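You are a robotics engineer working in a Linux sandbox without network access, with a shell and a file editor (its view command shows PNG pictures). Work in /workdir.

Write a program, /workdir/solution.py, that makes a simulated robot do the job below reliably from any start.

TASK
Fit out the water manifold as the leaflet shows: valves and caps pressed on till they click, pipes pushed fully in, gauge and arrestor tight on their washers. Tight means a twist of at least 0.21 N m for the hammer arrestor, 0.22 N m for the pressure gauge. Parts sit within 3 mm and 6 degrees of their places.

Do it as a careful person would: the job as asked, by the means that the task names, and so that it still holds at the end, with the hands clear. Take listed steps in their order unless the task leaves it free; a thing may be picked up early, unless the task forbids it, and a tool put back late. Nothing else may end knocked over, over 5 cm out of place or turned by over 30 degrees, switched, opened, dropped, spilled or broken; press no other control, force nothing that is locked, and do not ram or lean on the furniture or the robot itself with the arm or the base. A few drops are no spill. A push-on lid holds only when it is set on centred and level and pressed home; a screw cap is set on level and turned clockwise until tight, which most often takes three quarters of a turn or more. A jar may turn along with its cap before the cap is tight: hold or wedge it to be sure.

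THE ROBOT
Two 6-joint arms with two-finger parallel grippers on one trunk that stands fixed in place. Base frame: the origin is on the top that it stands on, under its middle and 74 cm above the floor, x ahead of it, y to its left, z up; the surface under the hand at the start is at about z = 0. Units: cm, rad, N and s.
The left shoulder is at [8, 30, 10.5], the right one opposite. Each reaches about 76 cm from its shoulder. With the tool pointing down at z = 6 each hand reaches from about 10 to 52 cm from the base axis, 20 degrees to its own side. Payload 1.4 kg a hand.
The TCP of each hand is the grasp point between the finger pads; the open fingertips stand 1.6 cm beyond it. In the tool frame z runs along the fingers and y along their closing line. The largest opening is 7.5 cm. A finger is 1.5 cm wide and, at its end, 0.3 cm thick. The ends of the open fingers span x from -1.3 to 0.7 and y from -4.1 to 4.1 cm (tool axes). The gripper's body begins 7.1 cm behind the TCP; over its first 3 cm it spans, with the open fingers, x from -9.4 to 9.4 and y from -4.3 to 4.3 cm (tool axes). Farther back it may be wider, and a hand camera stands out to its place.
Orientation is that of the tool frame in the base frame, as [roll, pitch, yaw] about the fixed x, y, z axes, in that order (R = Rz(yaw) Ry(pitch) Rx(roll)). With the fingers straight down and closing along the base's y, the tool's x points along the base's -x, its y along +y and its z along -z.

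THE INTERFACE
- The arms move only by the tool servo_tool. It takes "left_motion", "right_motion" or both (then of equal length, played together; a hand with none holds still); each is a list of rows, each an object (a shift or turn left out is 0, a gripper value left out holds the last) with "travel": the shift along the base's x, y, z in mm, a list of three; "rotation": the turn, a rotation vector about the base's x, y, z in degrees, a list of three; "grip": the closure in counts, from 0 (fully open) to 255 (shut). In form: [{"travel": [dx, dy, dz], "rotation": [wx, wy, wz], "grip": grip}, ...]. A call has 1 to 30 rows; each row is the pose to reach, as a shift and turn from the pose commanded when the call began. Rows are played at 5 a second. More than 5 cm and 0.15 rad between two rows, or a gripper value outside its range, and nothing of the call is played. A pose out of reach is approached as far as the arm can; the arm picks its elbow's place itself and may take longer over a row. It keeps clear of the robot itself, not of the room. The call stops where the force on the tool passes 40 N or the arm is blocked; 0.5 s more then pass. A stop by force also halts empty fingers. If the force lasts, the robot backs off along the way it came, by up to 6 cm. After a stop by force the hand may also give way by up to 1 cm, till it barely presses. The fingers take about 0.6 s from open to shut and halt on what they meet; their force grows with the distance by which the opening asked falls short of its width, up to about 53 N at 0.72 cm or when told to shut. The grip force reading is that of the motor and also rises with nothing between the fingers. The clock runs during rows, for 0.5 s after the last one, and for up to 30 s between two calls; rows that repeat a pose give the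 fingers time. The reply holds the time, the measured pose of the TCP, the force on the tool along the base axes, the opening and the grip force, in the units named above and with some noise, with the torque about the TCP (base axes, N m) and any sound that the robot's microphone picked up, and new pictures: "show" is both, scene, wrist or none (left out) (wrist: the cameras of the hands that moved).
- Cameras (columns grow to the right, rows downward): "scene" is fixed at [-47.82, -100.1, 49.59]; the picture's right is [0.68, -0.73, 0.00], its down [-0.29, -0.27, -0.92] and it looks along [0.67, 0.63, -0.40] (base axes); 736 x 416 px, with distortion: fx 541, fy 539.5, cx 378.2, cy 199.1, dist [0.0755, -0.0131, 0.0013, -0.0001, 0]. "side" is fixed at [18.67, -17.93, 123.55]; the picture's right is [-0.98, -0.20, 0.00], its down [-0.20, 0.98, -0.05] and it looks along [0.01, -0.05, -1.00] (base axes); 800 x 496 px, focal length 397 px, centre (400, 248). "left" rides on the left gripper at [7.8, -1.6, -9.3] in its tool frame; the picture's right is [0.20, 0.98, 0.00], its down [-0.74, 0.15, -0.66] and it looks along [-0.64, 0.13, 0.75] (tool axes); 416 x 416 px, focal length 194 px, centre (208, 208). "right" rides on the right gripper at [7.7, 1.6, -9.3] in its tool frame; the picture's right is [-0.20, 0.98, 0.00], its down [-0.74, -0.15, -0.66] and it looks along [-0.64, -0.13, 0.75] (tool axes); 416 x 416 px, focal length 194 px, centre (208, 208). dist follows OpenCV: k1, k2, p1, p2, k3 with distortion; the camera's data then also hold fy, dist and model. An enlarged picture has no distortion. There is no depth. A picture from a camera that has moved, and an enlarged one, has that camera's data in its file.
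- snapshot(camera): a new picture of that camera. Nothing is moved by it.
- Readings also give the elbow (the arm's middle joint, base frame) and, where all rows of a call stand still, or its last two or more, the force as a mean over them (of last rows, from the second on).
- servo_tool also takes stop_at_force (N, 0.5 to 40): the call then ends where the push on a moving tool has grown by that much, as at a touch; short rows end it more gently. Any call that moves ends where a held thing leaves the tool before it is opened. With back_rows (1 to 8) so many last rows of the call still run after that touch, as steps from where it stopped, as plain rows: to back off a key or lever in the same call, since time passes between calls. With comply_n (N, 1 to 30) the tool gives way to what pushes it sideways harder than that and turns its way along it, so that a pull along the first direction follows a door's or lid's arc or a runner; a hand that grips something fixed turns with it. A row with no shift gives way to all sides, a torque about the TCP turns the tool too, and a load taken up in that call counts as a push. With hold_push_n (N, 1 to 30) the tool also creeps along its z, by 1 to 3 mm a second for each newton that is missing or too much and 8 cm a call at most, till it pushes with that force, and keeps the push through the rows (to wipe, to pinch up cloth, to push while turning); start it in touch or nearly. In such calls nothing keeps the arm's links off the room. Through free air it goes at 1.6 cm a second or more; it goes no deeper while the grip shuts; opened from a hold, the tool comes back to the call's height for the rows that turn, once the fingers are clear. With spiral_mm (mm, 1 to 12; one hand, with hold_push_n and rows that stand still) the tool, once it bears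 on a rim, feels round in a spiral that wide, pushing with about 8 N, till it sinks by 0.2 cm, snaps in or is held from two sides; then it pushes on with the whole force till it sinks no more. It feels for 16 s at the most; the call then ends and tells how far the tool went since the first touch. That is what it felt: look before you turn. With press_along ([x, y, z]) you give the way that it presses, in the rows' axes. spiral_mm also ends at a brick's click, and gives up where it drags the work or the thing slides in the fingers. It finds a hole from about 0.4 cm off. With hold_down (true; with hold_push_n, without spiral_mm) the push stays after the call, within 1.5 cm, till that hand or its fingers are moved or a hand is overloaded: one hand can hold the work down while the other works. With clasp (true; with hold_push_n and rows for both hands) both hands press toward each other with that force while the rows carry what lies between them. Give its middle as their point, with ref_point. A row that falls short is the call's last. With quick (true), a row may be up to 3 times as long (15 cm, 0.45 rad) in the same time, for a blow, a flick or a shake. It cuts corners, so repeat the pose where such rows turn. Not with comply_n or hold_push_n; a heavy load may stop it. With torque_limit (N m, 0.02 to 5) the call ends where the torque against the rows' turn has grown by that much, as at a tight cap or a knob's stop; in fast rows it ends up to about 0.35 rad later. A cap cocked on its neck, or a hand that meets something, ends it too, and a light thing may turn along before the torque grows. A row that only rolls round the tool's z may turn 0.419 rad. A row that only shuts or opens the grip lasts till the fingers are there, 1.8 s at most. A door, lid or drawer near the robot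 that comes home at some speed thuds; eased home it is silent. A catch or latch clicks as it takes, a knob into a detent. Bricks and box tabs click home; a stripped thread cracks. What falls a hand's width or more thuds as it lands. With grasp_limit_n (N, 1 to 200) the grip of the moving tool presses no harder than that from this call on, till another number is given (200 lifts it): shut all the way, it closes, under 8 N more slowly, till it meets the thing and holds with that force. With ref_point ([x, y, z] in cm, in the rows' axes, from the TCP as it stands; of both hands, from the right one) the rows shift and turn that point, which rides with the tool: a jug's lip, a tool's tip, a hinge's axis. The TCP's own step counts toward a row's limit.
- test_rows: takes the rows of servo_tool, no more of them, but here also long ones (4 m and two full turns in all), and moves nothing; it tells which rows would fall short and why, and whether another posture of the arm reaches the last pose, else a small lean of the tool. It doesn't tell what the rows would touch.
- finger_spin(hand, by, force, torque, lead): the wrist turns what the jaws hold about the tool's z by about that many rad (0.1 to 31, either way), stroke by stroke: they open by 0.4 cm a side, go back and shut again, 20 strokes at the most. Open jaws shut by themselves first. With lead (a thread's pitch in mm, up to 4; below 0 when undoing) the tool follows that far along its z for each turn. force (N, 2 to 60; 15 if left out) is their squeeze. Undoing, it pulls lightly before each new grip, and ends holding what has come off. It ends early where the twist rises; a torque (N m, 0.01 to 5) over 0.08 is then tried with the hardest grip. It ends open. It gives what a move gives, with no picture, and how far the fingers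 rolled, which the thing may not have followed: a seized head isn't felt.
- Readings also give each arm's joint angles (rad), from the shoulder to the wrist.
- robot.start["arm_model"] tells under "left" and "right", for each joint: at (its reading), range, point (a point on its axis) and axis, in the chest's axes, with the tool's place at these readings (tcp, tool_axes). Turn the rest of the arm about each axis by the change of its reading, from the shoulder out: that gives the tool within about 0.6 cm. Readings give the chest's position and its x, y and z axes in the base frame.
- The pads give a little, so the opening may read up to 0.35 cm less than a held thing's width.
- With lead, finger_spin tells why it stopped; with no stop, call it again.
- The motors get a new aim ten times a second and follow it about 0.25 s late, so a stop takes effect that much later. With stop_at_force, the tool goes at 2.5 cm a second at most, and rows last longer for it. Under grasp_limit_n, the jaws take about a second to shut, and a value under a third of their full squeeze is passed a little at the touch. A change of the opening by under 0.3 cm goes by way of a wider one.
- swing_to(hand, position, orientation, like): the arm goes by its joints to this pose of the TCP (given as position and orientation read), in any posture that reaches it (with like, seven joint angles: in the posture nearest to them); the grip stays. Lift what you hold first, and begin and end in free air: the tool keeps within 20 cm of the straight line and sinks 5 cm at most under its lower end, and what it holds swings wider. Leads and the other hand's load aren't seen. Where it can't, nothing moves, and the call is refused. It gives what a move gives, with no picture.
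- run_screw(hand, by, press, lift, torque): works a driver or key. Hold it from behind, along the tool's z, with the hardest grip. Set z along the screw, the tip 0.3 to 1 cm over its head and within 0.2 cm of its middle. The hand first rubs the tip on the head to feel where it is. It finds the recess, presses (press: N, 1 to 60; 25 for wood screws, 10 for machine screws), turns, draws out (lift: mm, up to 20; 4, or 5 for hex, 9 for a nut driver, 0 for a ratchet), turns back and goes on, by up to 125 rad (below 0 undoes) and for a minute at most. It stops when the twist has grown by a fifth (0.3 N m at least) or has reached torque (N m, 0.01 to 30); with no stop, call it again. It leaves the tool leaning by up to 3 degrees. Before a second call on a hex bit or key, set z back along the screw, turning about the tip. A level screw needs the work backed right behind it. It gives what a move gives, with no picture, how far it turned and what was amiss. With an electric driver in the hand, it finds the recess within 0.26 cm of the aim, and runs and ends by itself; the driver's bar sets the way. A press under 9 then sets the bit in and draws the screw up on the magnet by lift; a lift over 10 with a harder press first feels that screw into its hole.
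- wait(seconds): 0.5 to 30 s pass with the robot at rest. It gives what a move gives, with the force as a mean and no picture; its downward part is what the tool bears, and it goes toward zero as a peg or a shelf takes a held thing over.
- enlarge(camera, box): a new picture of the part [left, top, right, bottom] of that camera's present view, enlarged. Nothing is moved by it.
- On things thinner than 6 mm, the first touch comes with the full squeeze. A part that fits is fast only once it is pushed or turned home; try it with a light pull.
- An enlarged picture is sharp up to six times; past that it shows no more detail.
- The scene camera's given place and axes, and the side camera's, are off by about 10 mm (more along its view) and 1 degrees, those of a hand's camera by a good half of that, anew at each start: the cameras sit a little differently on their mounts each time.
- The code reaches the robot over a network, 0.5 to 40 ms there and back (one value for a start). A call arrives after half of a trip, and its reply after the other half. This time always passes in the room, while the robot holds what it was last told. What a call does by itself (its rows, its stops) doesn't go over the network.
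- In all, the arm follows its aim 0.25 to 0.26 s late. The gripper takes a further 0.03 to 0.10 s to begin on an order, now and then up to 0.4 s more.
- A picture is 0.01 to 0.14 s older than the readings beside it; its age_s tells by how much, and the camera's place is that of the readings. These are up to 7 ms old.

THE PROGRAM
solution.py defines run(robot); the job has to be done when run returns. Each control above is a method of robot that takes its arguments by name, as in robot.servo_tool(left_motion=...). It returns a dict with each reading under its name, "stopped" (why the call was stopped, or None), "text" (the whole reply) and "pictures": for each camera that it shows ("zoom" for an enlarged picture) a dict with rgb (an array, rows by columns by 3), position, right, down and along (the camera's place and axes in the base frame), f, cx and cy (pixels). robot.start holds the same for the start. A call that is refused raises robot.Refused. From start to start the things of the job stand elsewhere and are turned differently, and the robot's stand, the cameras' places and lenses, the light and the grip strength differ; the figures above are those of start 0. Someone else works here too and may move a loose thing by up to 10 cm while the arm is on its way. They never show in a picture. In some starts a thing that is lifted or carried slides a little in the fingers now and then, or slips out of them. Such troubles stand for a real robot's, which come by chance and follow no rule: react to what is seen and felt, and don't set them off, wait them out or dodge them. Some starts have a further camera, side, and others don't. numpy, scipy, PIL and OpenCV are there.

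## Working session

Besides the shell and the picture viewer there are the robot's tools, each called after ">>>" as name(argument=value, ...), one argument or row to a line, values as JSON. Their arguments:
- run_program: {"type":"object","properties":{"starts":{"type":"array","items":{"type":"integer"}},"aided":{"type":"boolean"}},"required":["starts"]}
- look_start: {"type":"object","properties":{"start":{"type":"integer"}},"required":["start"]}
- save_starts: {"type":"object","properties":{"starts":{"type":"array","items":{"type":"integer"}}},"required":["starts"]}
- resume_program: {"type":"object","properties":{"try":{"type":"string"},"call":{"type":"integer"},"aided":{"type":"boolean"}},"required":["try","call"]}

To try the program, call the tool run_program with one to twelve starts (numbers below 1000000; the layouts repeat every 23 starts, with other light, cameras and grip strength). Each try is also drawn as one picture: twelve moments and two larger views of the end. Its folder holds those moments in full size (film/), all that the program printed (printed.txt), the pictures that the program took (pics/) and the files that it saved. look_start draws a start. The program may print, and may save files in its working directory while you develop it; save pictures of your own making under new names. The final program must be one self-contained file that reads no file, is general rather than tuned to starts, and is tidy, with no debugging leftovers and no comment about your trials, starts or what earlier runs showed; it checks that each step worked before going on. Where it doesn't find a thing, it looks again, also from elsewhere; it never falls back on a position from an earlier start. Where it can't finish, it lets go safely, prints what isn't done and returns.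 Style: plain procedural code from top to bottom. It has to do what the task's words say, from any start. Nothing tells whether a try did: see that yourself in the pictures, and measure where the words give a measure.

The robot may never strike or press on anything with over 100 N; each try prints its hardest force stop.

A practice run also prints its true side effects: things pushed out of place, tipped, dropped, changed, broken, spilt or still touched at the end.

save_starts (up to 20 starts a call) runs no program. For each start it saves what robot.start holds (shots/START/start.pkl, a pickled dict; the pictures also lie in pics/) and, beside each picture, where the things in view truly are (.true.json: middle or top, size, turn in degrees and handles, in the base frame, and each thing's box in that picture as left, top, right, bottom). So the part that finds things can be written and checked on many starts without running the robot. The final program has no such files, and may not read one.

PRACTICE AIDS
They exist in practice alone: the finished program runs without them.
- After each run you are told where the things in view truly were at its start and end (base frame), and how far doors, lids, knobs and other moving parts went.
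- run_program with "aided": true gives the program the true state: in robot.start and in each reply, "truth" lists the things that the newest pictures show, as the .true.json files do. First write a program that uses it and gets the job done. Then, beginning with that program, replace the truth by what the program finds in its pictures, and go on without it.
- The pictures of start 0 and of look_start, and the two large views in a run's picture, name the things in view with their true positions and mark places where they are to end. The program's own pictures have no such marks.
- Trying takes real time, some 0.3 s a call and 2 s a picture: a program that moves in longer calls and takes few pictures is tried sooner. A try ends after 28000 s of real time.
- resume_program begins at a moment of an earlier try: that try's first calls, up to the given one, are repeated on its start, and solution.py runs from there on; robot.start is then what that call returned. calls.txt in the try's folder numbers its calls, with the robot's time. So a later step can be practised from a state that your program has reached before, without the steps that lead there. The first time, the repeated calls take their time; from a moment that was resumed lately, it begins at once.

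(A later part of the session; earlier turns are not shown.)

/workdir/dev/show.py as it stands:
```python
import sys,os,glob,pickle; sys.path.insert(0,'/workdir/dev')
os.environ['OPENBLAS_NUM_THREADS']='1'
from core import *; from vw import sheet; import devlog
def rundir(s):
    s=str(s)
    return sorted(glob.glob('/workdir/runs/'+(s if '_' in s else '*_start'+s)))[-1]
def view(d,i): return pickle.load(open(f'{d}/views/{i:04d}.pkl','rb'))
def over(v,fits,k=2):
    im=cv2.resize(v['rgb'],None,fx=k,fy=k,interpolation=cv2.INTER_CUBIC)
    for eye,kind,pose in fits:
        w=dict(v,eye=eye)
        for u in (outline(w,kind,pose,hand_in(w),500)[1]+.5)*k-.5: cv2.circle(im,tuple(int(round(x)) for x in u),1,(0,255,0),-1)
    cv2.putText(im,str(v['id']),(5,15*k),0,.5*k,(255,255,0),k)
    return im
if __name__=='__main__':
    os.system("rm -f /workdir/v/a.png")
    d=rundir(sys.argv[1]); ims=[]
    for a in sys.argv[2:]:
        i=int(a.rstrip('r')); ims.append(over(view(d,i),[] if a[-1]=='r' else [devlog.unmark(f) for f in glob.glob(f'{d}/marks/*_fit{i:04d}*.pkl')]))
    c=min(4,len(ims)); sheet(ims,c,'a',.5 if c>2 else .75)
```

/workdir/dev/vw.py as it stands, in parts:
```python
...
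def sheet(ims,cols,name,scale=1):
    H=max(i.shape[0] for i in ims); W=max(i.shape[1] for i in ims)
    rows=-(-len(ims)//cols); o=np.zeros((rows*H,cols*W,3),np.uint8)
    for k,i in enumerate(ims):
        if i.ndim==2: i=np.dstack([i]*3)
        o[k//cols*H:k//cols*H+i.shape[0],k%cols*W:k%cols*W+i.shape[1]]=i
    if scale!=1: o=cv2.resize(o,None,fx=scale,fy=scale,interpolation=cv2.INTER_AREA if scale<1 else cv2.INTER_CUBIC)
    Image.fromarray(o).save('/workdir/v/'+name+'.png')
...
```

>>> run_program(
  starts=[0,1,2,3,4,5,6,7,8,9,10,11],
)

```text
start 0: the program ran to its end; ended at 68 s after 67 calls; force stops 0; side effects: none; picture: runs/015_start0/film.png
truly, at the start (base frame, cm): red tee handle middle [29.2, 21.0, 0.9], turned -97.0 degrees; red pipe middle [19.7, 12.0, 0.8], turned -87.0 degrees; red tee handle middle [28.5, 11.2, 0.9], turned -37.0 degrees; red pipe middle [8.3, -10.9, 0.8], turned -60.0 degrees; blue tee handle middle [41.9, -16.8, 0.9], turned -123.0 degrees; blue pipe middle [19.5, 4.5, 1.8], turned -90.0 degrees; blue tee handle middle [41.4, -30.0, 0.9], turned -10.0 degrees; blue pipe middle [19.1, -7.0, 0.8], turned -87.0 degrees; fiber washer middle [16.0, -68.4, 1.8], turned -90.0 degrees; fiber washer middle [16.0, -74.6, 1.8], turned -90.0 degrees; stop valve middle [35.2, -43.5, 3.4], turned -163.0 degrees; stop valve middle [-4.3, -66.5, 3.4], turned 164.0 degrees; stop valve middle [38.5, -51.7, 3.4], turned 56.0 degrees; stop valve middle [15.2, -83.2, 3.4], turned -80.0 degrees; blanking cap middle [27.7, -62.8, 1.4], turned -153.0 degrees; blanking cap middle [23.7, -68.7, 1.4], turned -177.0 degrees
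truly, at the end (base frame, cm): red tee handle middle [29.2, 21.0, 0.9], turned -97.0 degrees; red pipe middle [19.7, 12.0, 0.8], turned -87.0 degrees; red tee handle middle [28.5, 11.2, 0.9], turned -37.0 degrees; red pipe middle [8.3, -10.9, 0.8], turned -60.0 degrees; blue tee handle middle [41.9, -16.8, 0.9], turned -123.0 degrees; blue pipe middle [19.5, 4.5, 1.8], turned -90.0 degrees; blue tee handle middle [41.4, -30.0, 0.9], turned -10.0 degrees; blue pipe middle [19.1, -7.0, 0.8], turned -87.0 degrees; fiber washer middle [16.0, -68.4, 1.8], turned -90.0 degrees; fiber washer middle [16.0, -74.6, 1.8], turned -90.0 degrees; stop valve middle [35.2, -43.5, 3.4], turned -163.0 degrees; stop valve middle [-4.3, -66.5, 3.4], turned 164.0 degrees; stop valve middle [38.5, -51.7, 3.4], turned 56.0 degrees; stop valve middle [15.2, -83.2, 3.4], turned -80.0 degrees; blanking cap middle [27.7, -62.8, 1.4], turned -153.0 degrees; blanking cap middle [23.7, -68.7, 1.4], turned -177.0 degrees

start 1: the program ran to its end; ended at 69 s after 67 calls; force stops 0; side effects: none; picture: runs/015_start1/film.png
truly, at the start (base frame, cm): red tee handle middle [24.1, 20.0, 0.9], turned 167.0 degrees; red pipe middle [11.0, 3.4, 0.8], turned -111.0 degrees; red tee handle middle [39.1, -32.1, 0.9], turned -13.0 degrees; red pipe middle [13.5, -4.6, 0.8], turned -62.0 degrees; blue tee handle middle [40.1, 4.6, 0.9], turned -109.0 degrees; blue pipe middle [37.5, 13.9, 0.8], turned -126.0 degrees; blue tee handle middle [48.5, -4.6, 0.9], turned -71.0 degrees; blue pipe middle [18.4, -10.8, 0.8], turned -88.0 degrees; fiber washer middle [21.0, -63.4, 1.8], turned -90.0 degrees; fiber washer middle [20.9, -69.6, 1.8], turned -93.0 degrees; stop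 valve middle [29.8, -69.0, 3.4], turned 52.0 degrees; stop valve middle [43.2, -74.7, 3.4], turned 124.0 degrees; stop valve middle [21.7, -39.2, 3.4], turned 119.0 degrees; stop valve middle [44.0, -42.8, 3.4], turned -152.0 degrees; blanking cap middle [45.2, -54.7, 1.4], turned 15.0 degrees; blanking cap middle [39.8, -20.7, 1.4], turned 153.0 degrees
truly, at the end (base frame, cm): red tee handle middle [24.1, 20.0, 0.9], turned 167.0 degrees; red pipe middle [11.0, 3.4, 0.8], turned -111.0 degrees; red tee handle middle [39.1, -32.1, 0.9], turned -13.0 degrees; red pipe middle [13.5, -4.6, 0.8], turned -62.0 degrees; blue tee handle middle [40.1, 4.6, 0.9], turned -109.0 degrees; blue pipe middle [37.5, 13.9, 0.8], turned -126.0 degrees; blue tee handle middle [48.5, -4.6, 0.9], turned -71.0 degrees; blue pipe middle [18.4, -10.8, 0.8], turned -88.0 degrees; fiber washer middle [21.0, -63.4, 1.8], turned -90.0 degrees; fiber washer middle [20.9, -69.6, 1.8], turned -93.0 degrees; stop valve middle [29.8, -69.0, 3.4], turned 52.0 degrees; stop valve middle [43.2, -74.7, 3.4], turned 124.0 degrees; stop valve middle [21.7, -39.2, 3.4], turned 119.0 degrees; stop valve middle [44.0, -42.8, 3.4], turned -152.0 degrees; blanking cap middle [45.2, -54.7, 1.4], turned 15.0 degrees; blanking cap middle [39.8, -20.7, 1.4], turned 153.0 degrees

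start 2: the program ran to its end; ended at 68 s after 67 calls; force stops 0; side effects: none; picture: runs/015_start2/film.png
truly, at the start (base frame, cm): red tee handle middle [36.5, -3.6, 0.9], turned -74.0 degrees; red pipe middle [35.6, 7.2, 0.8], turned -68.0 degrees; red tee handle middle [47.8, -3.7, 0.9], turned -123.0 degrees; red pipe middle [24.5, 5.5, 1.8], turned -90.0 degrees; blue tee handle middle [28.4, 21.7, 0.9], turned -54.0 degrees; blue pipe middle [23.8, 11.5, 1.8], turned -90.0 degrees; blue tee handle middle [34.3, 17.6, 0.9], turned 125.0 degrees; blue pipe middle [13.3, -1.4, 0.8], turned -85.0 degrees; fiber washer middle [21.0, -63.4, 1.8], turned -90.0 degrees; fiber washer middle [21.0, -69.6, 1.8], turned -90.0 degrees; stop valve middle [36.9, -38.0, 3.4], turned 170.0 degrees; stop valve middle [9.4, -62.6, 3.4], turned -133.0 degrees; stop valve middle [23.6, -42.9, 3.4], turned 103.0 degrees; stop valve middle [37.9, -54.0, 3.4], turned -174.0 degrees; blanking cap middle [14.7, -42.2, 1.4], turned 120.0 degrees; blanking cap middle [17.4, -51.7, 1.4], turned -101.0 degrees
truly, at the end (base frame, cm): red tee handle middle [36.5, -3.6, 0.9], turned -74.0 degrees; red pipe middle [35.6, 7.2, 0.8], turned -68.0 degrees; red tee handle middle [47.8, -3.7, 0.9], turned -123.0 degrees; red pipe middle [24.5, 5.5, 1.8], turned -90.0 degrees; blue tee handle middle [28.4, 21.7, 0.9], turned -54.0 degrees; blue pipe middle [23.8, 11.5, 1.8], turned -90.0 degrees; blue tee handle middle [34.3, 17.6, 0.9], turned 125.0 degrees; blue pipe middle [13.3, -1.4, 0.8], turned -85.0 degrees; fiber washer middle [21.0, -63.4, 1.8], turned -90.0 degrees; fiber washer middle [21.0, -69.6, 1.8], turned -90.0 degrees; stop valve middle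 [36.9, -38.0, 3.4], turned 170.0 degrees; stop valve middle [9.4, -62.6, 3.4], turned -133.0 degrees; stop valve middle [23.6, -42.9, 3.4], turned 103.0 degrees; stop valve middle [37.9, -54.0, 3.4], turned -174.0 degrees; blanking cap middle [14.7, -42.2, 1.4], turned 120.0 degrees; blanking cap middle [17.4, -51.7, 1.4], turned -101.0 degrees

start 3: the program ran to its end; ended at 66 s after 67 calls; force stops 0; side effects: none; picture: runs/015_start3/film.png
truly, at the start (base frame, cm): red tee handle middle [37.7, -14.8, 0.9], turned 174.0 degrees; red pipe middle [32.5, 18.3, 0.8], turned -92.0 degrees; red tee handle middle [50.1, -30.1, 0.9], turned 39.0 degrees; red pipe middle [24.5, 5.5, 1.8], turned -90.0 degrees; blue tee handle middle [16.2, -20.1, 0.9], turned -95.0 degrees; blue pipe middle [35.1, 4.1, 0.8], turned -91.0 degrees; blue tee handle middle [22.9, -23.3, 0.9], turned -157.0 degrees; blue pipe middle [25.7, -3.0, 0.8], turned 102.0 degrees; fiber washer middle [21.0, -63.6, 1.8], turned -93.0 degrees; fiber washer middle [20.7, -69.5, 1.8], turned -93.0 degrees; stop valve middle [31.5, -60.8, 3.4], turned 168.0 degrees; stop valve middle [22.0, -46.2, 3.4], turned 122.0 degrees; stop valve middle [14.8, -64.4, 3.4], turned 30.0 degrees; stop valve middle [37.9, -71.5, 3.4], turned -138.0 degrees; blanking cap middle [37.4, -36.1, 1.4], turned -149.0 degrees; blanking cap middle [49.6, -59.6, 1.4], turned -123.0 degrees
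truly, at the end (base frame, cm): red tee handle middle [37.7, -14.8, 0.9], turned 174.0 degrees; red pipe middle [32.5, 18.3, 0.8], turned -92.0 degrees; red tee handle middle [50.1, -30.1, 0.9], turned 39.0 degrees; red pipe middle [24.5, 5.5, 1.8], turned -90.0 degrees; blue tee handle middle [16.2, -20.1, 0.9], turned -95.0 degrees; blue pipe middle [35.1, 4.1, 0.8], turned -91.0 degrees; blue tee handle middle [22.9, -23.3, 0.9], turned -157.0 degrees; blue pipe middle [25.7, -3.0, 0.8], turned 102.0 degrees; fiber washer middle [21.0, -63.6, 1.8], turned -93.0 degrees; fiber washer middle [20.7, -69.5, 1.8], turned -93.0 degrees; stop valve middle [31.5, -60.8, 3.4], turned 168.0 degrees; stop valve middle [22.0, -46.2, 3.4], turned 122.0 degrees; stop valve middle [14.8, -64.4, 3.4], turned 30.0 degrees; stop valve middle [37.9, -71.5, 3.4], turned -138.0 degrees; blanking cap middle [37.4, -36.1, 1.4], turned -149.0 degrees; blanking cap middle [49.6, -59.6, 1.4], turned -123.0 degrees

start 4: the program ran to its end; ended at 66 s after 67 calls; force stops 0; side effects: none; picture: runs/015_start4/film.png
truly, at the start (base frame, cm): red tee handle middle [33.3, 23.2, 0.9], turned 168.0 degrees; red pipe middle [11.7, 10.8, 0.8], turned -84.0 degrees; red tee handle middle [40.2, -24.4, 0.9], turned 71.0 degrees; red pipe middle [12.9, 5.0, 0.8], turned -82.0 degrees; blue tee handle middle [16.0, -13.3, 0.9], turned -77.0 degrees; blue pipe middle [34.4, 10.9, 0.8], turned -109.0 degrees; blue tee handle middle [6.0, -14.5, 0.9], turned 95.0 degrees; blue pipe middle [19.3, -5.1, 0.8], turned -102.0 degrees; fiber washer middle [21.0, -63.4, 1.8], turned -90.0 degrees; fiber washer middle [21.0, -69.6, 1.8], turned -90.0 degrees; stop valve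 middle [54.9, -61.3, 3.4], turned -147.0 degrees; stop valve middle [3.1, -62.7, 3.4], turned 136.0 degrees; stop valve middle [23.4, -42.2, 3.4], turned 48.0 degrees; stop valve middle [38.3, -77.7, 3.4], turned 42.0 degrees; blanking cap middle [18.7, -24.9, 1.4], turned -82.0 degrees; blanking cap middle [0.5, -47.8, 1.4], turned -81.0 degrees
truly, at the end (base frame, cm): red tee handle middle [33.3, 23.2, 0.9], turned 168.0 degrees; red pipe middle [11.7, 10.8, 0.8], turned -84.0 degrees; red tee handle middle [40.2, -24.4, 0.9], turned 71.0 degrees; red pipe middle [12.9, 5.0, 0.8], turned -82.0 degrees; blue tee handle middle [16.0, -13.3, 0.9], turned -77.0 degrees; blue pipe middle [34.4, 10.9, 0.8], turned -109.0 degrees; blue tee handle middle [6.0, -14.5, 0.9], turned 95.0 degrees; blue pipe middle [19.3, -5.1, 0.8], turned -102.0 degrees; fiber washer middle [21.0, -63.4, 1.8], turned -90.0 degrees; fiber washer middle [21.0, -69.6, 1.8], turned -90.0 degrees; stop valve middle [54.9, -61.3, 3.4], turned -147.0 degrees; stop valve middle [3.1, -62.7, 3.4], turned 136.0 degrees; stop valve middle [23.4, -42.2, 3.4], turned 48.0 degrees; stop valve middle [38.3, -77.7, 3.4], turned 42.0 degrees; blanking cap middle [18.7, -24.9, 1.4], turned -82.0 degrees; blanking cap middle [0.5, -47.8, 1.4], turned -81.0 degrees

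start 5: the program ran to its end; ended at 66 s after 67 calls; force stops 0; side effects: none; picture: runs/015_start5/film.png
truly, at the start (base frame, cm): red tee handle middle [40.4, -16.7, 0.9], turned -77.0 degrees; red pipe middle [30.5, 12.9, 0.8], turned -66.0 degrees; red tee handle middle [17.6, -12.5, 0.9], turned 78.0 degrees; red pipe middle [9.0, -9.7, 0.8], turned -87.0 degrees; blue tee handle middle [16.2, 19.1, 0.9], turned -32.0 degrees; blue pipe middle [9.1, 6.9, 0.8], turned -81.0 degrees; blue tee handle middle [40.5, 9.2, 0.9], turned 116.0 degrees; blue pipe middle [19.5, -3.5, 1.8], turned -90.0 degrees; fiber washer middle [16.0, -68.4, 1.8], turned -90.0 degrees; fiber washer middle [16.0, -74.6, 1.8], turned -90.0 degrees; stop valve middle [50.7, -69.0, 3.4], turned 45.0 degrees; stop valve middle [24.7, -74.2, 3.4], turned -104.0 degrees; stop valve middle [13.5, -56.4, 3.4], turned -56.0 degrees; stop valve middle [44.8, -55.9, 3.4], turned 87.0 degrees; blanking cap middle [18.0, -35.4, 1.4], turned -54.0 degrees; blanking cap middle [33.6, -27.6, 1.4], turned 0.0 degrees
truly, at the end (base frame, cm): red tee handle middle [40.4, -16.7, 0.9], turned -77.0 degrees; red pipe middle [30.5, 12.9, 0.8], turned -66.0 degrees; red tee handle middle [17.6, -12.5, 0.9], turned 78.0 degrees; red pipe middle [9.0, -9.7, 0.8], turned -87.0 degrees; blue tee handle middle [16.2, 19.1, 0.9], turned -32.0 degrees; blue pipe middle [9.1, 6.9, 0.8], turned -81.0 degrees; blue tee handle middle [40.5, 9.2, 0.9], turned 116.0 degrees; blue pipe middle [19.5, -3.5, 1.8], turned -90.0 degrees; fiber washer middle [16.0, -68.4, 1.8], turned -90.0 degrees; fiber washer middle [16.0, -74.6, 1.8], turned -90.0 degrees; stop valve middle [50.7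, -69.0, 3.4], turned 45.0 degrees; stop valve middle [24.7, -74.2, 3.4], turned -104.0 degrees; stop valve middle [13.5, -56.4, 3.4], turned -56.0 degrees; stop valve middle [44.8, -55.9, 3.4], turned 87.0 degrees; blanking cap middle [18.0, -35.4, 1.4], turned -54.0 degrees; blanking cap middle [33.6, -27.6, 1.4], turned 0.0 degrees

start 6: the program ran to its end; ended at 68 s after 67 calls; force stops 0; side effects: none; picture: runs/015_start6/film.png
truly, at the start (base frame, cm): red tee handle middle [8.9, 13.3, 0.9], turned 171.0 degrees; red pipe middle [19.5, 8.5, 1.8], turned -90.0 degrees; red tee handle middle [32.7, 5.7, 0.9], turned -85.0 degrees; red pipe middle [19.5, 0.5, 1.8], turned -90.0 degrees; blue tee handle middle [29.0, -2.3, 0.9], turned 22.0 degrees; blue pipe middle [19.5, 4.5, 1.8], turned -90.0 degrees; blue tee handle middle [25.8, 16.3, 0.9], turned -70.0 degrees; blue pipe middle [19.8, -7.7, 0.8], turned 87.0 degrees; fiber washer middle [16.0, -68.4, 1.8], turned -90.0 degrees; fiber washer middle [16.0, -74.6, 1.8], turned -90.0 degrees; stop valve middle [42.1, -79.3, 3.4], turned 156.0 degrees; stop valve middle [42.3, -45.1, 3.4], turned -12.0 degrees; stop valve middle [41.7, -68.0, 3.4], turned 180.0 degrees; stop valve middle [22.3, -88.7, 3.4], turned -176.0 degrees; blanking cap middle [10.8, -61.6, 1.4], turned 51.0 degrees; blanking cap middle [33.3, -33.1, 1.4], turned -160.0 degrees
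truly, at the end (base frame, cm): red tee handle middle [8.9, 13.3, 0.9], turned 171.0 degrees; red pipe middle [19.5, 8.5, 1.8], turned -90.0 degrees; red tee handle middle [32.7, 5.7, 0.9], turned -85.0 degrees; red pipe middle [19.5, 0.5, 1.8], turned -90.0 degrees; blue tee handle middle [29.0, -2.3, 0.9], turned 22.0 degrees; blue pipe middle [19.5, 4.5, 1.8], turned -90.0 degrees; blue tee handle middle [25.8, 16.3, 0.9], turned -70.0 degrees; blue pipe middle [19.8, -7.7, 0.8], turned 87.0 degrees; fiber washer middle [16.0, -68.4, 1.8], turned -90.0 degrees; fiber washer middle [16.0, -74.6, 1.8], turned -90.0 degrees; stop valve middle [42.1, -79.3, 3.4], turned 156.0 degrees; stop valve middle [42.3, -45.1, 3.4], turned -12.0 degrees; stop valve middle [41.7, -68.0, 3.4], turned 180.0 degrees; stop valve middle [22.3, -88.7, 3.4], turned -176.0 degrees; blanking cap middle [10.8, -61.6, 1.4], turned 51.0 degrees; blanking cap middle [33.3, -33.1, 1.4], turned -160.0 degrees

start 7: the program ran to its end; ended at 68 s after 67 calls; force stops 0; side effects: none; picture: runs/015_start7/film.png
truly, at the start (base frame, cm): red tee handle middle [44.8, 12.5, 0.9], turned 125.0 degrees; red pipe middle [12.7, 11.0, 0.8], turned -94.0 degrees; red tee handle middle [11.4, 16.6, 0.9], turned 64.0 degrees; red pipe middle [12.4, -7.5, 0.8], turned -56.0 degrees; blue tee handle middle [41.5, 21.4, 0.9], turned -24.0 degrees; blue pipe middle [24.5, 9.5, 1.8], turned -90.0 degrees; blue tee handle middle [47.3, 6.1, 0.9], turned -172.0 degrees; blue pipe middle [14.1, 1.6, 0.8], turned -66.0 degrees; fiber washer middle [20.9, -63.7, 1.8], turned -95.0 degrees; fiber washer middle [20.9, -69.7, 1.8], turned -87.0 degrees; stop valve middle [49.3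, -73.9, 3.4], turned 104.0 degrees; stop valve middle [43.6, -44.9, 3.4], turned 83.0 degrees; stop valve middle [37.1, -70.9, 3.4], turned -116.0 degrees; stop valve middle [32.8, -56.5, 3.4], turned 174.0 degrees; blanking cap middle [20.5, -17.2, 1.4], turned -164.0 degrees; blanking cap middle [39.5, -49.9, 1.4], turned 150.0 degrees
truly, at the end (base frame, cm): red tee handle middle [44.8, 12.5, 0.9], turned 125.0 degrees; red pipe middle [12.7, 11.0, 0.8], turned -94.0 degrees; red tee handle middle [11.4, 16.6, 0.9], turned 64.0 degrees; red pipe middle [12.4, -7.5, 0.8], turned -56.0 degrees; blue tee handle middle [41.5, 21.4, 0.9], turned -24.0 degrees; blue pipe middle [24.5, 9.5, 1.8], turned -90.0 degrees; blue tee handle middle [47.3, 6.1, 0.9], turned -172.0 degrees; blue pipe middle [14.1, 1.6, 0.8], turned -66.0 degrees; fiber washer middle [20.9, -63.7, 1.8], turned -95.0 degrees; fiber washer middle [20.9, -69.7, 1.8], turned -87.0 degrees; stop valve middle [49.3, -73.9, 3.4], turned 104.0 degrees; stop valve middle [43.6, -44.9, 3.4], turned 83.0 degrees; stop valve middle [37.1, -70.9, 3.4], turned -116.0 degrees; stop valve middle [32.8, -56.5, 3.4], turned 174.0 degrees; blanking cap middle [20.5, -17.2, 1.4], turned -164.0 degrees; blanking cap middle [39.5, -49.9, 1.4], turned 150.0 degrees

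start 8: the program ran to its end; ended at 66 s after 67 calls; force stops 0; side effects: none; picture: runs/015_start8/film.png
truly, at the start (base frame, cm): red tee handle middle [42.7, 16.8, 0.9], turned 129.0 degrees; red pipe middle [12.1, 3.0, 0.8], turned -125.0 degrees; red tee handle middle [32.3, -0.2, 0.9], turned -101.0 degrees; red pipe middle [16.7, -6.3, 0.8], turned -67.0 degrees; blue tee handle middle [46.4, -20.2, 0.9], turned 54.0 degrees; blue pipe middle [23.8, 5.5, 1.8], turned -88.0 degrees; blue tee handle middle [25.3, 27.5, 0.9], turned 156.0 degrees; blue pipe middle [24.5, 1.5, 1.8], turned -90.0 degrees; fiber washer middle [21.0, -63.4, 1.8], turned -90.0 degrees; fiber washer middle [21.0, -69.6, 1.8], turned -90.0 degrees; stop valve middle [30.6, -57.2, 3.4], turned -103.0 degrees; stop valve middle [30.4, -75.3, 3.4], turned 79.0 degrees; stop valve middle [39.7, -52.7, 3.4], turned 61.0 degrees; stop valve middle [2.6, -59.7, 3.4], turned 102.0 degrees; blanking cap middle [22.4, -56.7, 1.4], turned -166.0 degrees; blanking cap middle [36.5, -36.4, 1.4], turned 158.0 degrees
truly, at the end (base frame, cm): red tee handle middle [42.7, 16.8, 0.9], turned 129.0 degrees; red pipe middle [12.1, 3.0, 0.8], turned -125.0 degrees; red tee handle middle [32.3, -0.2, 0.9], turned -101.0 degrees; red pipe middle [16.7, -6.3, 0.8], turned -67.0 degrees; blue tee handle middle [46.4, -20.2, 0.9], turned 54.0 degrees; blue pipe middle [23.8, 5.5, 1.8], turned -88.0 degrees; blue tee handle middle [25.3, 27.5, 0.9], turned 156.0 degrees; blue pipe middle [24.5, 1.5, 1.8], turned -90.0 degrees; fiber washer middle [21.0, -63.4, 1.8], turned -90.0 degrees; fiber washer middle [21.0, -69.6, 1.8], turned -90.0 degrees; stop valve middle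 [30.6, -57.2, 3.4], turned -103.0 degrees; stop valve middle [30.4, -75.3, 3.4], turned 79.0 degrees; stop valve middle [39.7, -52.7, 3.4], turned 61.0 degrees; stop valve middle [2.6, -59.7, 3.4], turned 102.0 degrees; blanking cap middle [22.4, -56.7, 1.4], turned -166.0 degrees; blanking cap middle [36.5, -36.4, 1.4], turned 158.0 degrees

start 9: the program ran to its end; ended at 67 s after 67 calls; force stops 0; side effects: none; picture: runs/015_start9/film.png
truly, at the start (base frame, cm): red tee handle middle [26.5, 3.6, 0.9], turned 159.0 degrees; red pipe middle [19.5, 9.4, 0.8], turned -30.0 degrees; red tee handle middle [26.6, 14.9, 0.9], turned 60.0 degrees; red pipe middle [13.4, 0.0, 1.8], turned -45.0 degrees; blue tee handle middle [39.5, -8.4, 0.9], turned -154.0 degrees; blue pipe middle [10.6, 2.8, 1.8], turned -45.0 degrees; blue tee handle middle [30.1, 19.5, 0.9], turned -68.0 degrees; blue pipe middle [8.2, -12.8, 0.8], turned -27.0 degrees; fiber washer middle [59.7, -51.2, 1.8], turned -45.0 degrees; fiber washer middle [64.4, -55.9, 1.7], turned -45.0 degrees; stop valve middle [43.7, -36.4, 3.4], turned -175.0 degrees; stop valve middle [56.9, -45.8, 3.4], turned 150.0 degrees; stop valve middle [46.2, -11.5, 3.4], turned 59.0 degrees; stop valve middle [57.4, -20.4, 3.4], turned -157.0 degrees; blanking cap middle [42.2, -48.5, 1.4], turned -87.0 degrees; blanking cap middle [64.9, -47.4, 1.4], turned -40.0 degrees
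truly, at the end (base frame, cm): red tee handle middle [26.5, 3.6, 0.9], turned 159.0 degrees; red pipe middle [19.5, 9.4, 0.8], turned -30.0 degrees; red tee handle middle [26.6, 14.9, 0.9], turned 60.0 degrees; red pipe middle [13.4, 0.0, 1.8], turned -45.0 degrees; blue tee handle middle [39.5, -8.4, 0.9], turned -154.0 degrees; blue pipe middle [10.6, 2.8, 1.8], turned -45.0 degrees; blue tee handle middle [30.1, 19.5, 0.9], turned -68.0 degrees; blue pipe middle [8.2, -12.8, 0.8], turned -27.0 degrees; fiber washer middle [59.7, -51.2, 1.8], turned -45.0 degrees; fiber washer middle [64.4, -55.9, 1.7], turned -45.0 degrees; stop valve middle [43.7, -36.4, 3.4], turned -175.0 degrees; stop valve middle [56.9, -45.8, 3.4], turned 150.0 degrees; stop valve middle [46.2, -11.5, 3.4], turned 59.0 degrees; stop valve middle [57.4, -20.4, 3.4], turned -157.0 degrees; blanking cap middle [42.2, -48.5, 1.4], turned -87.0 degrees; blanking cap middle [64.9, -47.4, 1.4], turned -40.0 degrees

start 10: the program ran to its end; ended at 68 s after 67 calls; force stops 0; side effects: none; picture: runs/015_start10/film.png
truly, at the start (base frame, cm): red tee handle middle [46.7, -33.8, 0.9], turned -133.0 degrees; red pipe middle [13.9, 10.4, 0.8], turned -82.0 degrees; red tee handle middle [40.3, 23.3, 0.9], turned 29.0 degrees; red pipe middle [24.5, 5.5, 1.8], turned -90.0 degrees; blue tee handle middle [17.6, -6.6, 0.9], turned 58.0 degrees; blue pipe middle [24.5, 9.5, 1.8], turned -90.0 degrees; blue tee handle middle [39.0, -6.3, 0.9], turned 41.0 degrees; blue pipe middle [35.6, 0.4, 0.8], turned -81.0 degrees; fiber washer middle [21.0, -63.4, 1.8], turned -90.0 degrees; fiber washer middle [21.0, -69.6, 1.8], turned -90.0 degrees; stop valve middle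 [39.0, -74.3, 3.4], turned -99.0 degrees; stop valve middle [13.2, -71.0, 3.4], turned -22.0 degrees; stop valve middle [47.0, -49.7, 3.4], turned 172.0 degrees; stop valve middle [21.6, -50.8, 3.4], turned 133.0 degrees; blanking cap middle [38.3, -49.3, 1.4], turned -30.0 degrees; blanking cap middle [28.2, -59.2, 1.4], turned -36.0 degrees
truly, at the end (base frame, cm): red tee handle middle [46.7, -33.8, 0.9], turned -133.0 degrees; red pipe middle [13.9, 10.4, 0.8], turned -82.0 degrees; red tee handle middle [40.3, 23.3, 0.9], turned 29.0 degrees; red pipe middle [24.5, 5.5, 1.8], turned -90.0 degrees; blue tee handle middle [17.6, -6.6, 0.9], turned 58.0 degrees; blue pipe middle [24.5, 9.5, 1.8], turned -90.0 degrees; blue tee handle middle [39.0, -6.3, 0.9], turned 41.0 degrees; blue pipe middle [35.6, 0.4, 0.8], turned -81.0 degrees; fiber washer middle [21.0, -63.4, 1.8], turned -90.0 degrees; fiber washer middle [21.0, -69.6, 1.8], turned -90.0 degrees; stop valve middle [39.0, -74.3, 3.4], turned -99.0 degrees; stop valve middle [13.2, -71.0, 3.4], turned -22.0 degrees; stop valve middle [47.0, -49.7, 3.4], turned 172.0 degrees; stop valve middle [21.6, -50.8, 3.4], turned 133.0 degrees; blanking cap middle [38.3, -49.3, 1.4], turned -30.0 degrees; blanking cap middle [28.2, -59.2, 1.4], turned -36.0 degrees

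start 11: the program ran to its end; ended at 66 s after 67 calls; force stops 0; side effects: none; picture: runs/015_start11/film.png
truly, at the start (base frame, cm): red tee handle middle [53.6, -3.7, 0.9], turned 133.0 degrees; red pipe middle [12.4, 7.8, 0.8], turned -108.0 degrees; red tee handle middle [34.9, 6.8, 0.9], turned -18.0 degrees; red pipe middle [24.5, 5.5, 1.8], turned -90.0 degrees; blue tee handle middle [39.2, -6.5, 0.9], turned -82.0 degrees; blue pipe middle [34.7, 11.6, 0.8], turned -89.0 degrees; blue tee handle middle [47.6, 2.8, 0.9], turned 60.0 degrees; blue pipe middle [16.7, -8.8, 0.8], turned -78.0 degrees; fiber washer middle [21.0, -63.4, 1.8], turned -90.0 degrees; fiber washer middle [21.0, -69.6, 1.8], turned -90.0 degrees; stop valve middle [35.6, -26.4, 3.4], turned -36.0 degrees; stop valve middle [3.7, -54.2, 3.4], turned -74.0 degrees; stop valve middle [36.1, -39.5, 3.4], turned -148.0 degrees; stop valve middle [17.9, -81.7, 3.4], turned 20.0 degrees; blanking cap middle [31.2, -61.7, 1.4], turned 20.0 degrees; blanking cap middle [43.8, -30.2, 1.4], turned -41.0 degrees
truly, at the end (base frame, cm): red tee handle middle [53.6, -3.7, 0.9], turned 133.0 degrees; red pipe middle [12.4, 7.8, 0.8], turned -108.0 degrees; red tee handle middle [34.9, 6.8, 0.9], turned -18.0 degrees; red pipe middle [24.5, 5.5, 1.8], turned -90.0 degrees; blue tee handle middle [39.2, -6.5, 0.9], turned -82.0 degrees; blue pipe middle [34.7, 11.6, 0.8], turned -89.0 degrees; blue tee handle middle [47.6, 2.8, 0.9], turned 60.0 degrees; blue pipe middle [16.7, -8.8, 0.8], turned -78.0 degrees; fiber washer middle [21.0, -63.4, 1.8], turned -90.0 degrees; fiber washer middle [21.0, -69.6, 1.8], turned -90.0 degrees; stop valve middle [35.6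, -26.4, 3.4], turned -36.0 degrees; stop valve middle [3.7, -54.2, 3.4], turned -74.0 degrees; stop valve middle [36.1, -39.5, 3.4], turned -148.0 degrees; stop valve middle [17.9, -81.7, 3.4], turned 20.0 degrees; blanking cap middle [31.2, -61.7, 1.4], turned 20.0 degrees; blanking cap middle [43.8, -30.2, 1.4], turned -41.0 degrees
```

```bash
cd /workdir; cat runs/015_start0/log.txt | head -50; grep -c False runs/015*/log.txt; grep fingers runs/015*/log.txt
```

```text
   1    2.4   follow 8 miss [-7. -2. -1.  1. -1. -7.] way [-0. -1.  1.  1.  0. -0.] lag [7. 7. 7. 7. 7. 7.] [ 2.  -0.4  1.8]
   1    2.4 True
   7    6.7 fingers 0.515 [ 0.01  0.01  0.01  0.6  -0.67 -0.5 ]
   8    9.4   follow 9 miss [ 8.  4. -6. -1. -0. 12.] way [ 0. -1.  1.  0. -0.  0.] lag [7. 7. 7. 7. 7. 7.] [ 1.  -0.3  1.5]
   8    9.4 True
  14   13.7 fingers 0.601 [-0.01 -0.01 -0.02 -0.6   0.26  0.65]
  15   16.1   follow 7 miss [7. 0. 4. 0. 3. 3.] way [ 0.  1. -1. -0.  0.  0.] lag [7. 6. 7. 7. 7. 7.] [-3.1 -1.1 -4. ]
  15   16.1 True
  17   18.7   follow 9 miss [ -4.   2.  -9.  -2. -14. -10.] way [ 1. -0. -0. -0. -0. -0.] lag [7. 6. 9. 7. 7. 7.] [ 2.4 -0.1  0.1]
  17   18.7 True
  19   21.4   follow 9 miss [  9. -10.   7.   1.   5.   8.] way [ 1. -0.  0.  0.  0.  0.] lag [8. 6. 9. 7. 7. 7.] [0.4 1.8 1.8]
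  19   21.4 True
  21   23.6   follow 7 miss [-10.   3.   2.   7.   3.  -5.] way [-0. -1.  1. -0. -0. -0.] lag [7. 6. 9. 7. 7. 7.] [-0.2  2.3  2.9]
  21   23.6 True
  23   26.1   follow 9 miss [-3. -0.  0.  1.  4.  5.] way [-1. -0. -0. -0. -0.  0.] lag [6. 7. 8. 7. 7. 7.] [-0.5  0.3  0.4]
  23   26.1 True
  25   28.7   follow 9 miss [-0. -4. -1. -7.  4. -1.] way [-1.  0. -0. -0. -0. -0.] lag [5. 7. 8. 7. 7. 7.] [ 0.9 -0.1  1.4]
  25   28.7 True
  27   31.3   follow 9 miss [ 3.  1. -3. -5.  4.  4.] way [-1.  0.  0.  0. -0.  0.] lag [5. 7. 8. 7. 7. 7.] [0.4 2.5 1.7]
  27   31.3 True
  29   33.9   follow 9 miss [-1. -4.  9. -3.  1. -4.] way [-1. -0.  0.  0. -0. -0.] lag [6. 7. 8. 7. 7. 7.] [1.2 0.6 1.4]
  29   33.9 True
  31   36.0   follow 7 miss [-2. -5.  9. -3.  2.  0.] way [ 0.  1. -1.  0. -0.  0.] lag [6. 7. 8. 6. 7. 7.] [-0.5  3.6 -2.9]
  31   36.0 True
  33   38.6   follow 9 miss [ -1.  11.  -9.  -2. -10.   0.] way [ 1.  0. -0.  0. -0. -0.] lag [ 6.  8. 10.  6.  7.  7.] [ 0.1 -1.4  0.4]
  33   38.6 True
  35   40.8   follow 7 miss [ 3.  4. -4.  2. -3.  5.] way [ 0. -1.  1.  0.  0. -0.] lag [ 6.  8. 10.  6.  7.  7.] [ 1.4 -2.1  1.9]
  36   42.9   follow 7 miss [-1. -9. 19.  2.  1. -1.] way [-0.  1. -1.  0.  0. -0.] lag [7. 8. 9. 7. 7. 7.] [-3.1 -0.4 -3.3]
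  36   42.9 True
  38   45.5   follow 9 miss [-1.  7. -9. -1.  2. -5.] way [-1.  0. -0. -0. -0.  0.] lag [ 7. 12. 16.  7.  7.  7.] [-2.3  2.7 -2.9]
  38   45.5 True
  40   48.0   follow 9 miss [ -2. -13.  24.  -5.  -5.   6.] way [-1. -0.  0.  0. -0.  0.] lag [ 7. 12. 16.  7.  7.  7.] [ 0.9 -1.4  0.7]
  40   48.0 True
  42   50.2   follow 7 miss [ 1. -9.  8.  4. -4. -4.] way [ 0. -1.  1.  0.  0. -0.] lag [ 6. 12. 16.  7.  7.  7.] [-0.8 -0.3  1.5]
  42   50.2 True
  44   52.8   follow 9 miss [ -0.  12. -17.   2.  -4.   4.] way [ 1.  0. -0. -0.  0.  0.] lag [ 6. 10. 15.  7.  7.  7.] [-1.  -0.4 -0.7]
  44   52.8 True
  46   55.4   follow 9 miss [ -7.  -8.   1.  -2.  -3. -15.] way [ 1. -0.  0. -0.  0. -0.] lag [ 6. 10. 15.  7.  7.  7.] [ 2.  -1.3  2.8]
  46   55.4 True
  48   57.9   follow 9 miss [ 5.  2. -3.  1. -1.  2.] way [ 1.  0. -0.  0.  0.  0.] lag [ 8. 10. 15.  7.  7.  7.] [ 0.8 -0.4  1.4]
  48   57.9 True
  50   60.5   follow 9 miss [ 0. -9.  6.  1. -1. -7.] way [ 1. -0.  0. -0.  0. -0.] lag [ 7. 10. 15.  7.  7.  7.] [1.8 0.6 1.3]
  50   60.5 True
  52   62.7   follow 7 miss [ 4. -5. -9.  3. -0.  3.] way [-0.  1. -1. -0.  0.  0.] lag [ 7. 10. 15.  7.  7.  7.] [ 0.3 -1.8 -3.9]
  52   62.7 True
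  54   65.2   follow 9 miss [ -8.   5.  21.  -5.  10. -10.] way [-1.  0.  0. -0.  0. -0.] lag [ 7. 11. 13.  7.  7.  7.] [-3.  -0.9 -3.4]
  54   65.2 True
  56   67.4   follow 7 miss [-2. -8. 10.  3.  7. -6.] way [ 0. -1.  1.  0. -0.  0.] lag [ 6. 11. 13.  7.  7.  7.] [2.1 0.4 2.1]
runs/015_start0/log.txt:0
runs/015_start1/log.txt:0
runs/015_start10/log.txt:0
runs/015_start11/log.txt:0
runs/015_start2/log.txt:0
runs/015_start3/log.txt:0
runs/015_start4/log.txt:0
runs/015_start5/log.txt:0
runs/015_start6/log.txt:0
runs/015_start7/log.txt:0
runs/015_start8/log.txt:0
runs/015_start9/log.txt:0
runs/015_start0/log.txt:   7    6.7 fingers 0.515 [ 0.01  0.01  0.01  0.6  -0.67 -0.5 ]
runs/015_start0/log.txt:  14   13.7 fingers 0.601 [-0.01 -0.01 -0.02 -0.6   0.26  0.65]
runs/015_start1/log.txt:   7    6.7 fingers 0.477 [ 0.01 -0.   -0.01 -0.64  0.2   0.49]
runs/015_start1/log.txt:  14   13.8 fingers 0.6 [-0.01 -0.01 -0.01  0.17 -0.28  0.19]
runs/015_start10/log.txt:   7    6.6 fingers 0.522 [ 0.02 -0.01  0.    0.32 -0.12  0.53]
runs/015_start10/log.txt:  14   13.7 fingers 0.597 [-0.    0.01 -0.   -0.24  0.14  0.19]
runs/015_start11/log.txt:   7    6.7 fingers 0.438 [ 0.02 -0.01  0.01  0.4  -0.78 -0.68]
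runs/015_start11/log.txt:  14   13.6 fingers 0.615 [-0.01 -0.02 -0.01 -0.36  0.31 -0.1 ]
runs/015_start2/log.txt:   7    6.7 fingers 0.539 [ 0.01 -0.    0.    0.46 -0.39  0.18]
runs/015_start2/log.txt:  14   13.8 fingers 0.623 [-0.01 -0.02 -0.    0.    0.06  0.17]
runs/015_start3/log.txt:   7    6.5 fingers 0.46 [ 0.   -0.   -0.01 -0.69  0.68  0.75]
runs/015_start3/log.txt:  14   13.4 fingers 0.659 [ 0.01 -0.   -0.02  0.46 -0.45 -0.15]
runs/015_start4/log.txt:   7    6.5 fingers 0.435 [-0.   -0.01 -0.   -0.38 -0.29 -0.24]
runs/015_start4/log.txt:  14   13.3 fingers 0.606 [-0.01  0.01 -0.02  0.7   0.21  0.04]
runs/015_start5/log.txt:   7    6.5 fingers 0.534 [ 0.01 -0.   -0.    0.41  0.41  0.22]
runs/015_start5/log.txt:  14   13.2 fingers 0.596 [-0.01 -0.   -0.01 -0.33 -0.41 -0.09]
runs/015_start6/log.txt:   7    6.7 fingers 0.558 [ 0.02 -0.01 -0.    0.82  0.31 -1.91]
runs/015_start6/log.txt:  14   13.7 fingers 0.586 [ 0.    0.01  0.   -0.55 -0.09  1.02]
runs/015_start7/log.txt:   7    6.6 fingers 0.535 [ 0.   -0.   -0.01 -0.34  0.5  -0.37]
runs/015_start7/log.txt:  14   13.7 fingers 0.57 [-0.01 -0.01  0.   -0.68 -0.29  0.66]
runs/015_start8/log.txt:   7    6.5 fingers 0.532 [-0.   -0.    0.01  0.21  0.29  1.01]
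runs/015_start8/log.txt:  14   13.2 fingers 0.573 [-0.    0.01 -0.02  0.44  0.34  0.03]
runs/015_start9/log.txt:   7    7.7 fingers 0.507 [ 0.01 -0.01  0.01 -0.02 -0.    0.02]
runs/015_start9/log.txt:  14   14.6 fingers 0.652 [-0.01 -0.01 -0.   -0.73  0.09  0.45]
```

```bash
cd /workdir
python - <<'E'
import sys; sys.path.insert(0,'dev')
from show import *
d=rundir('015_start0')
sheet([over(view(d,i),[],1) for i in range(6,26)],5,'a',.9)
E
```

```text
(no output)
```

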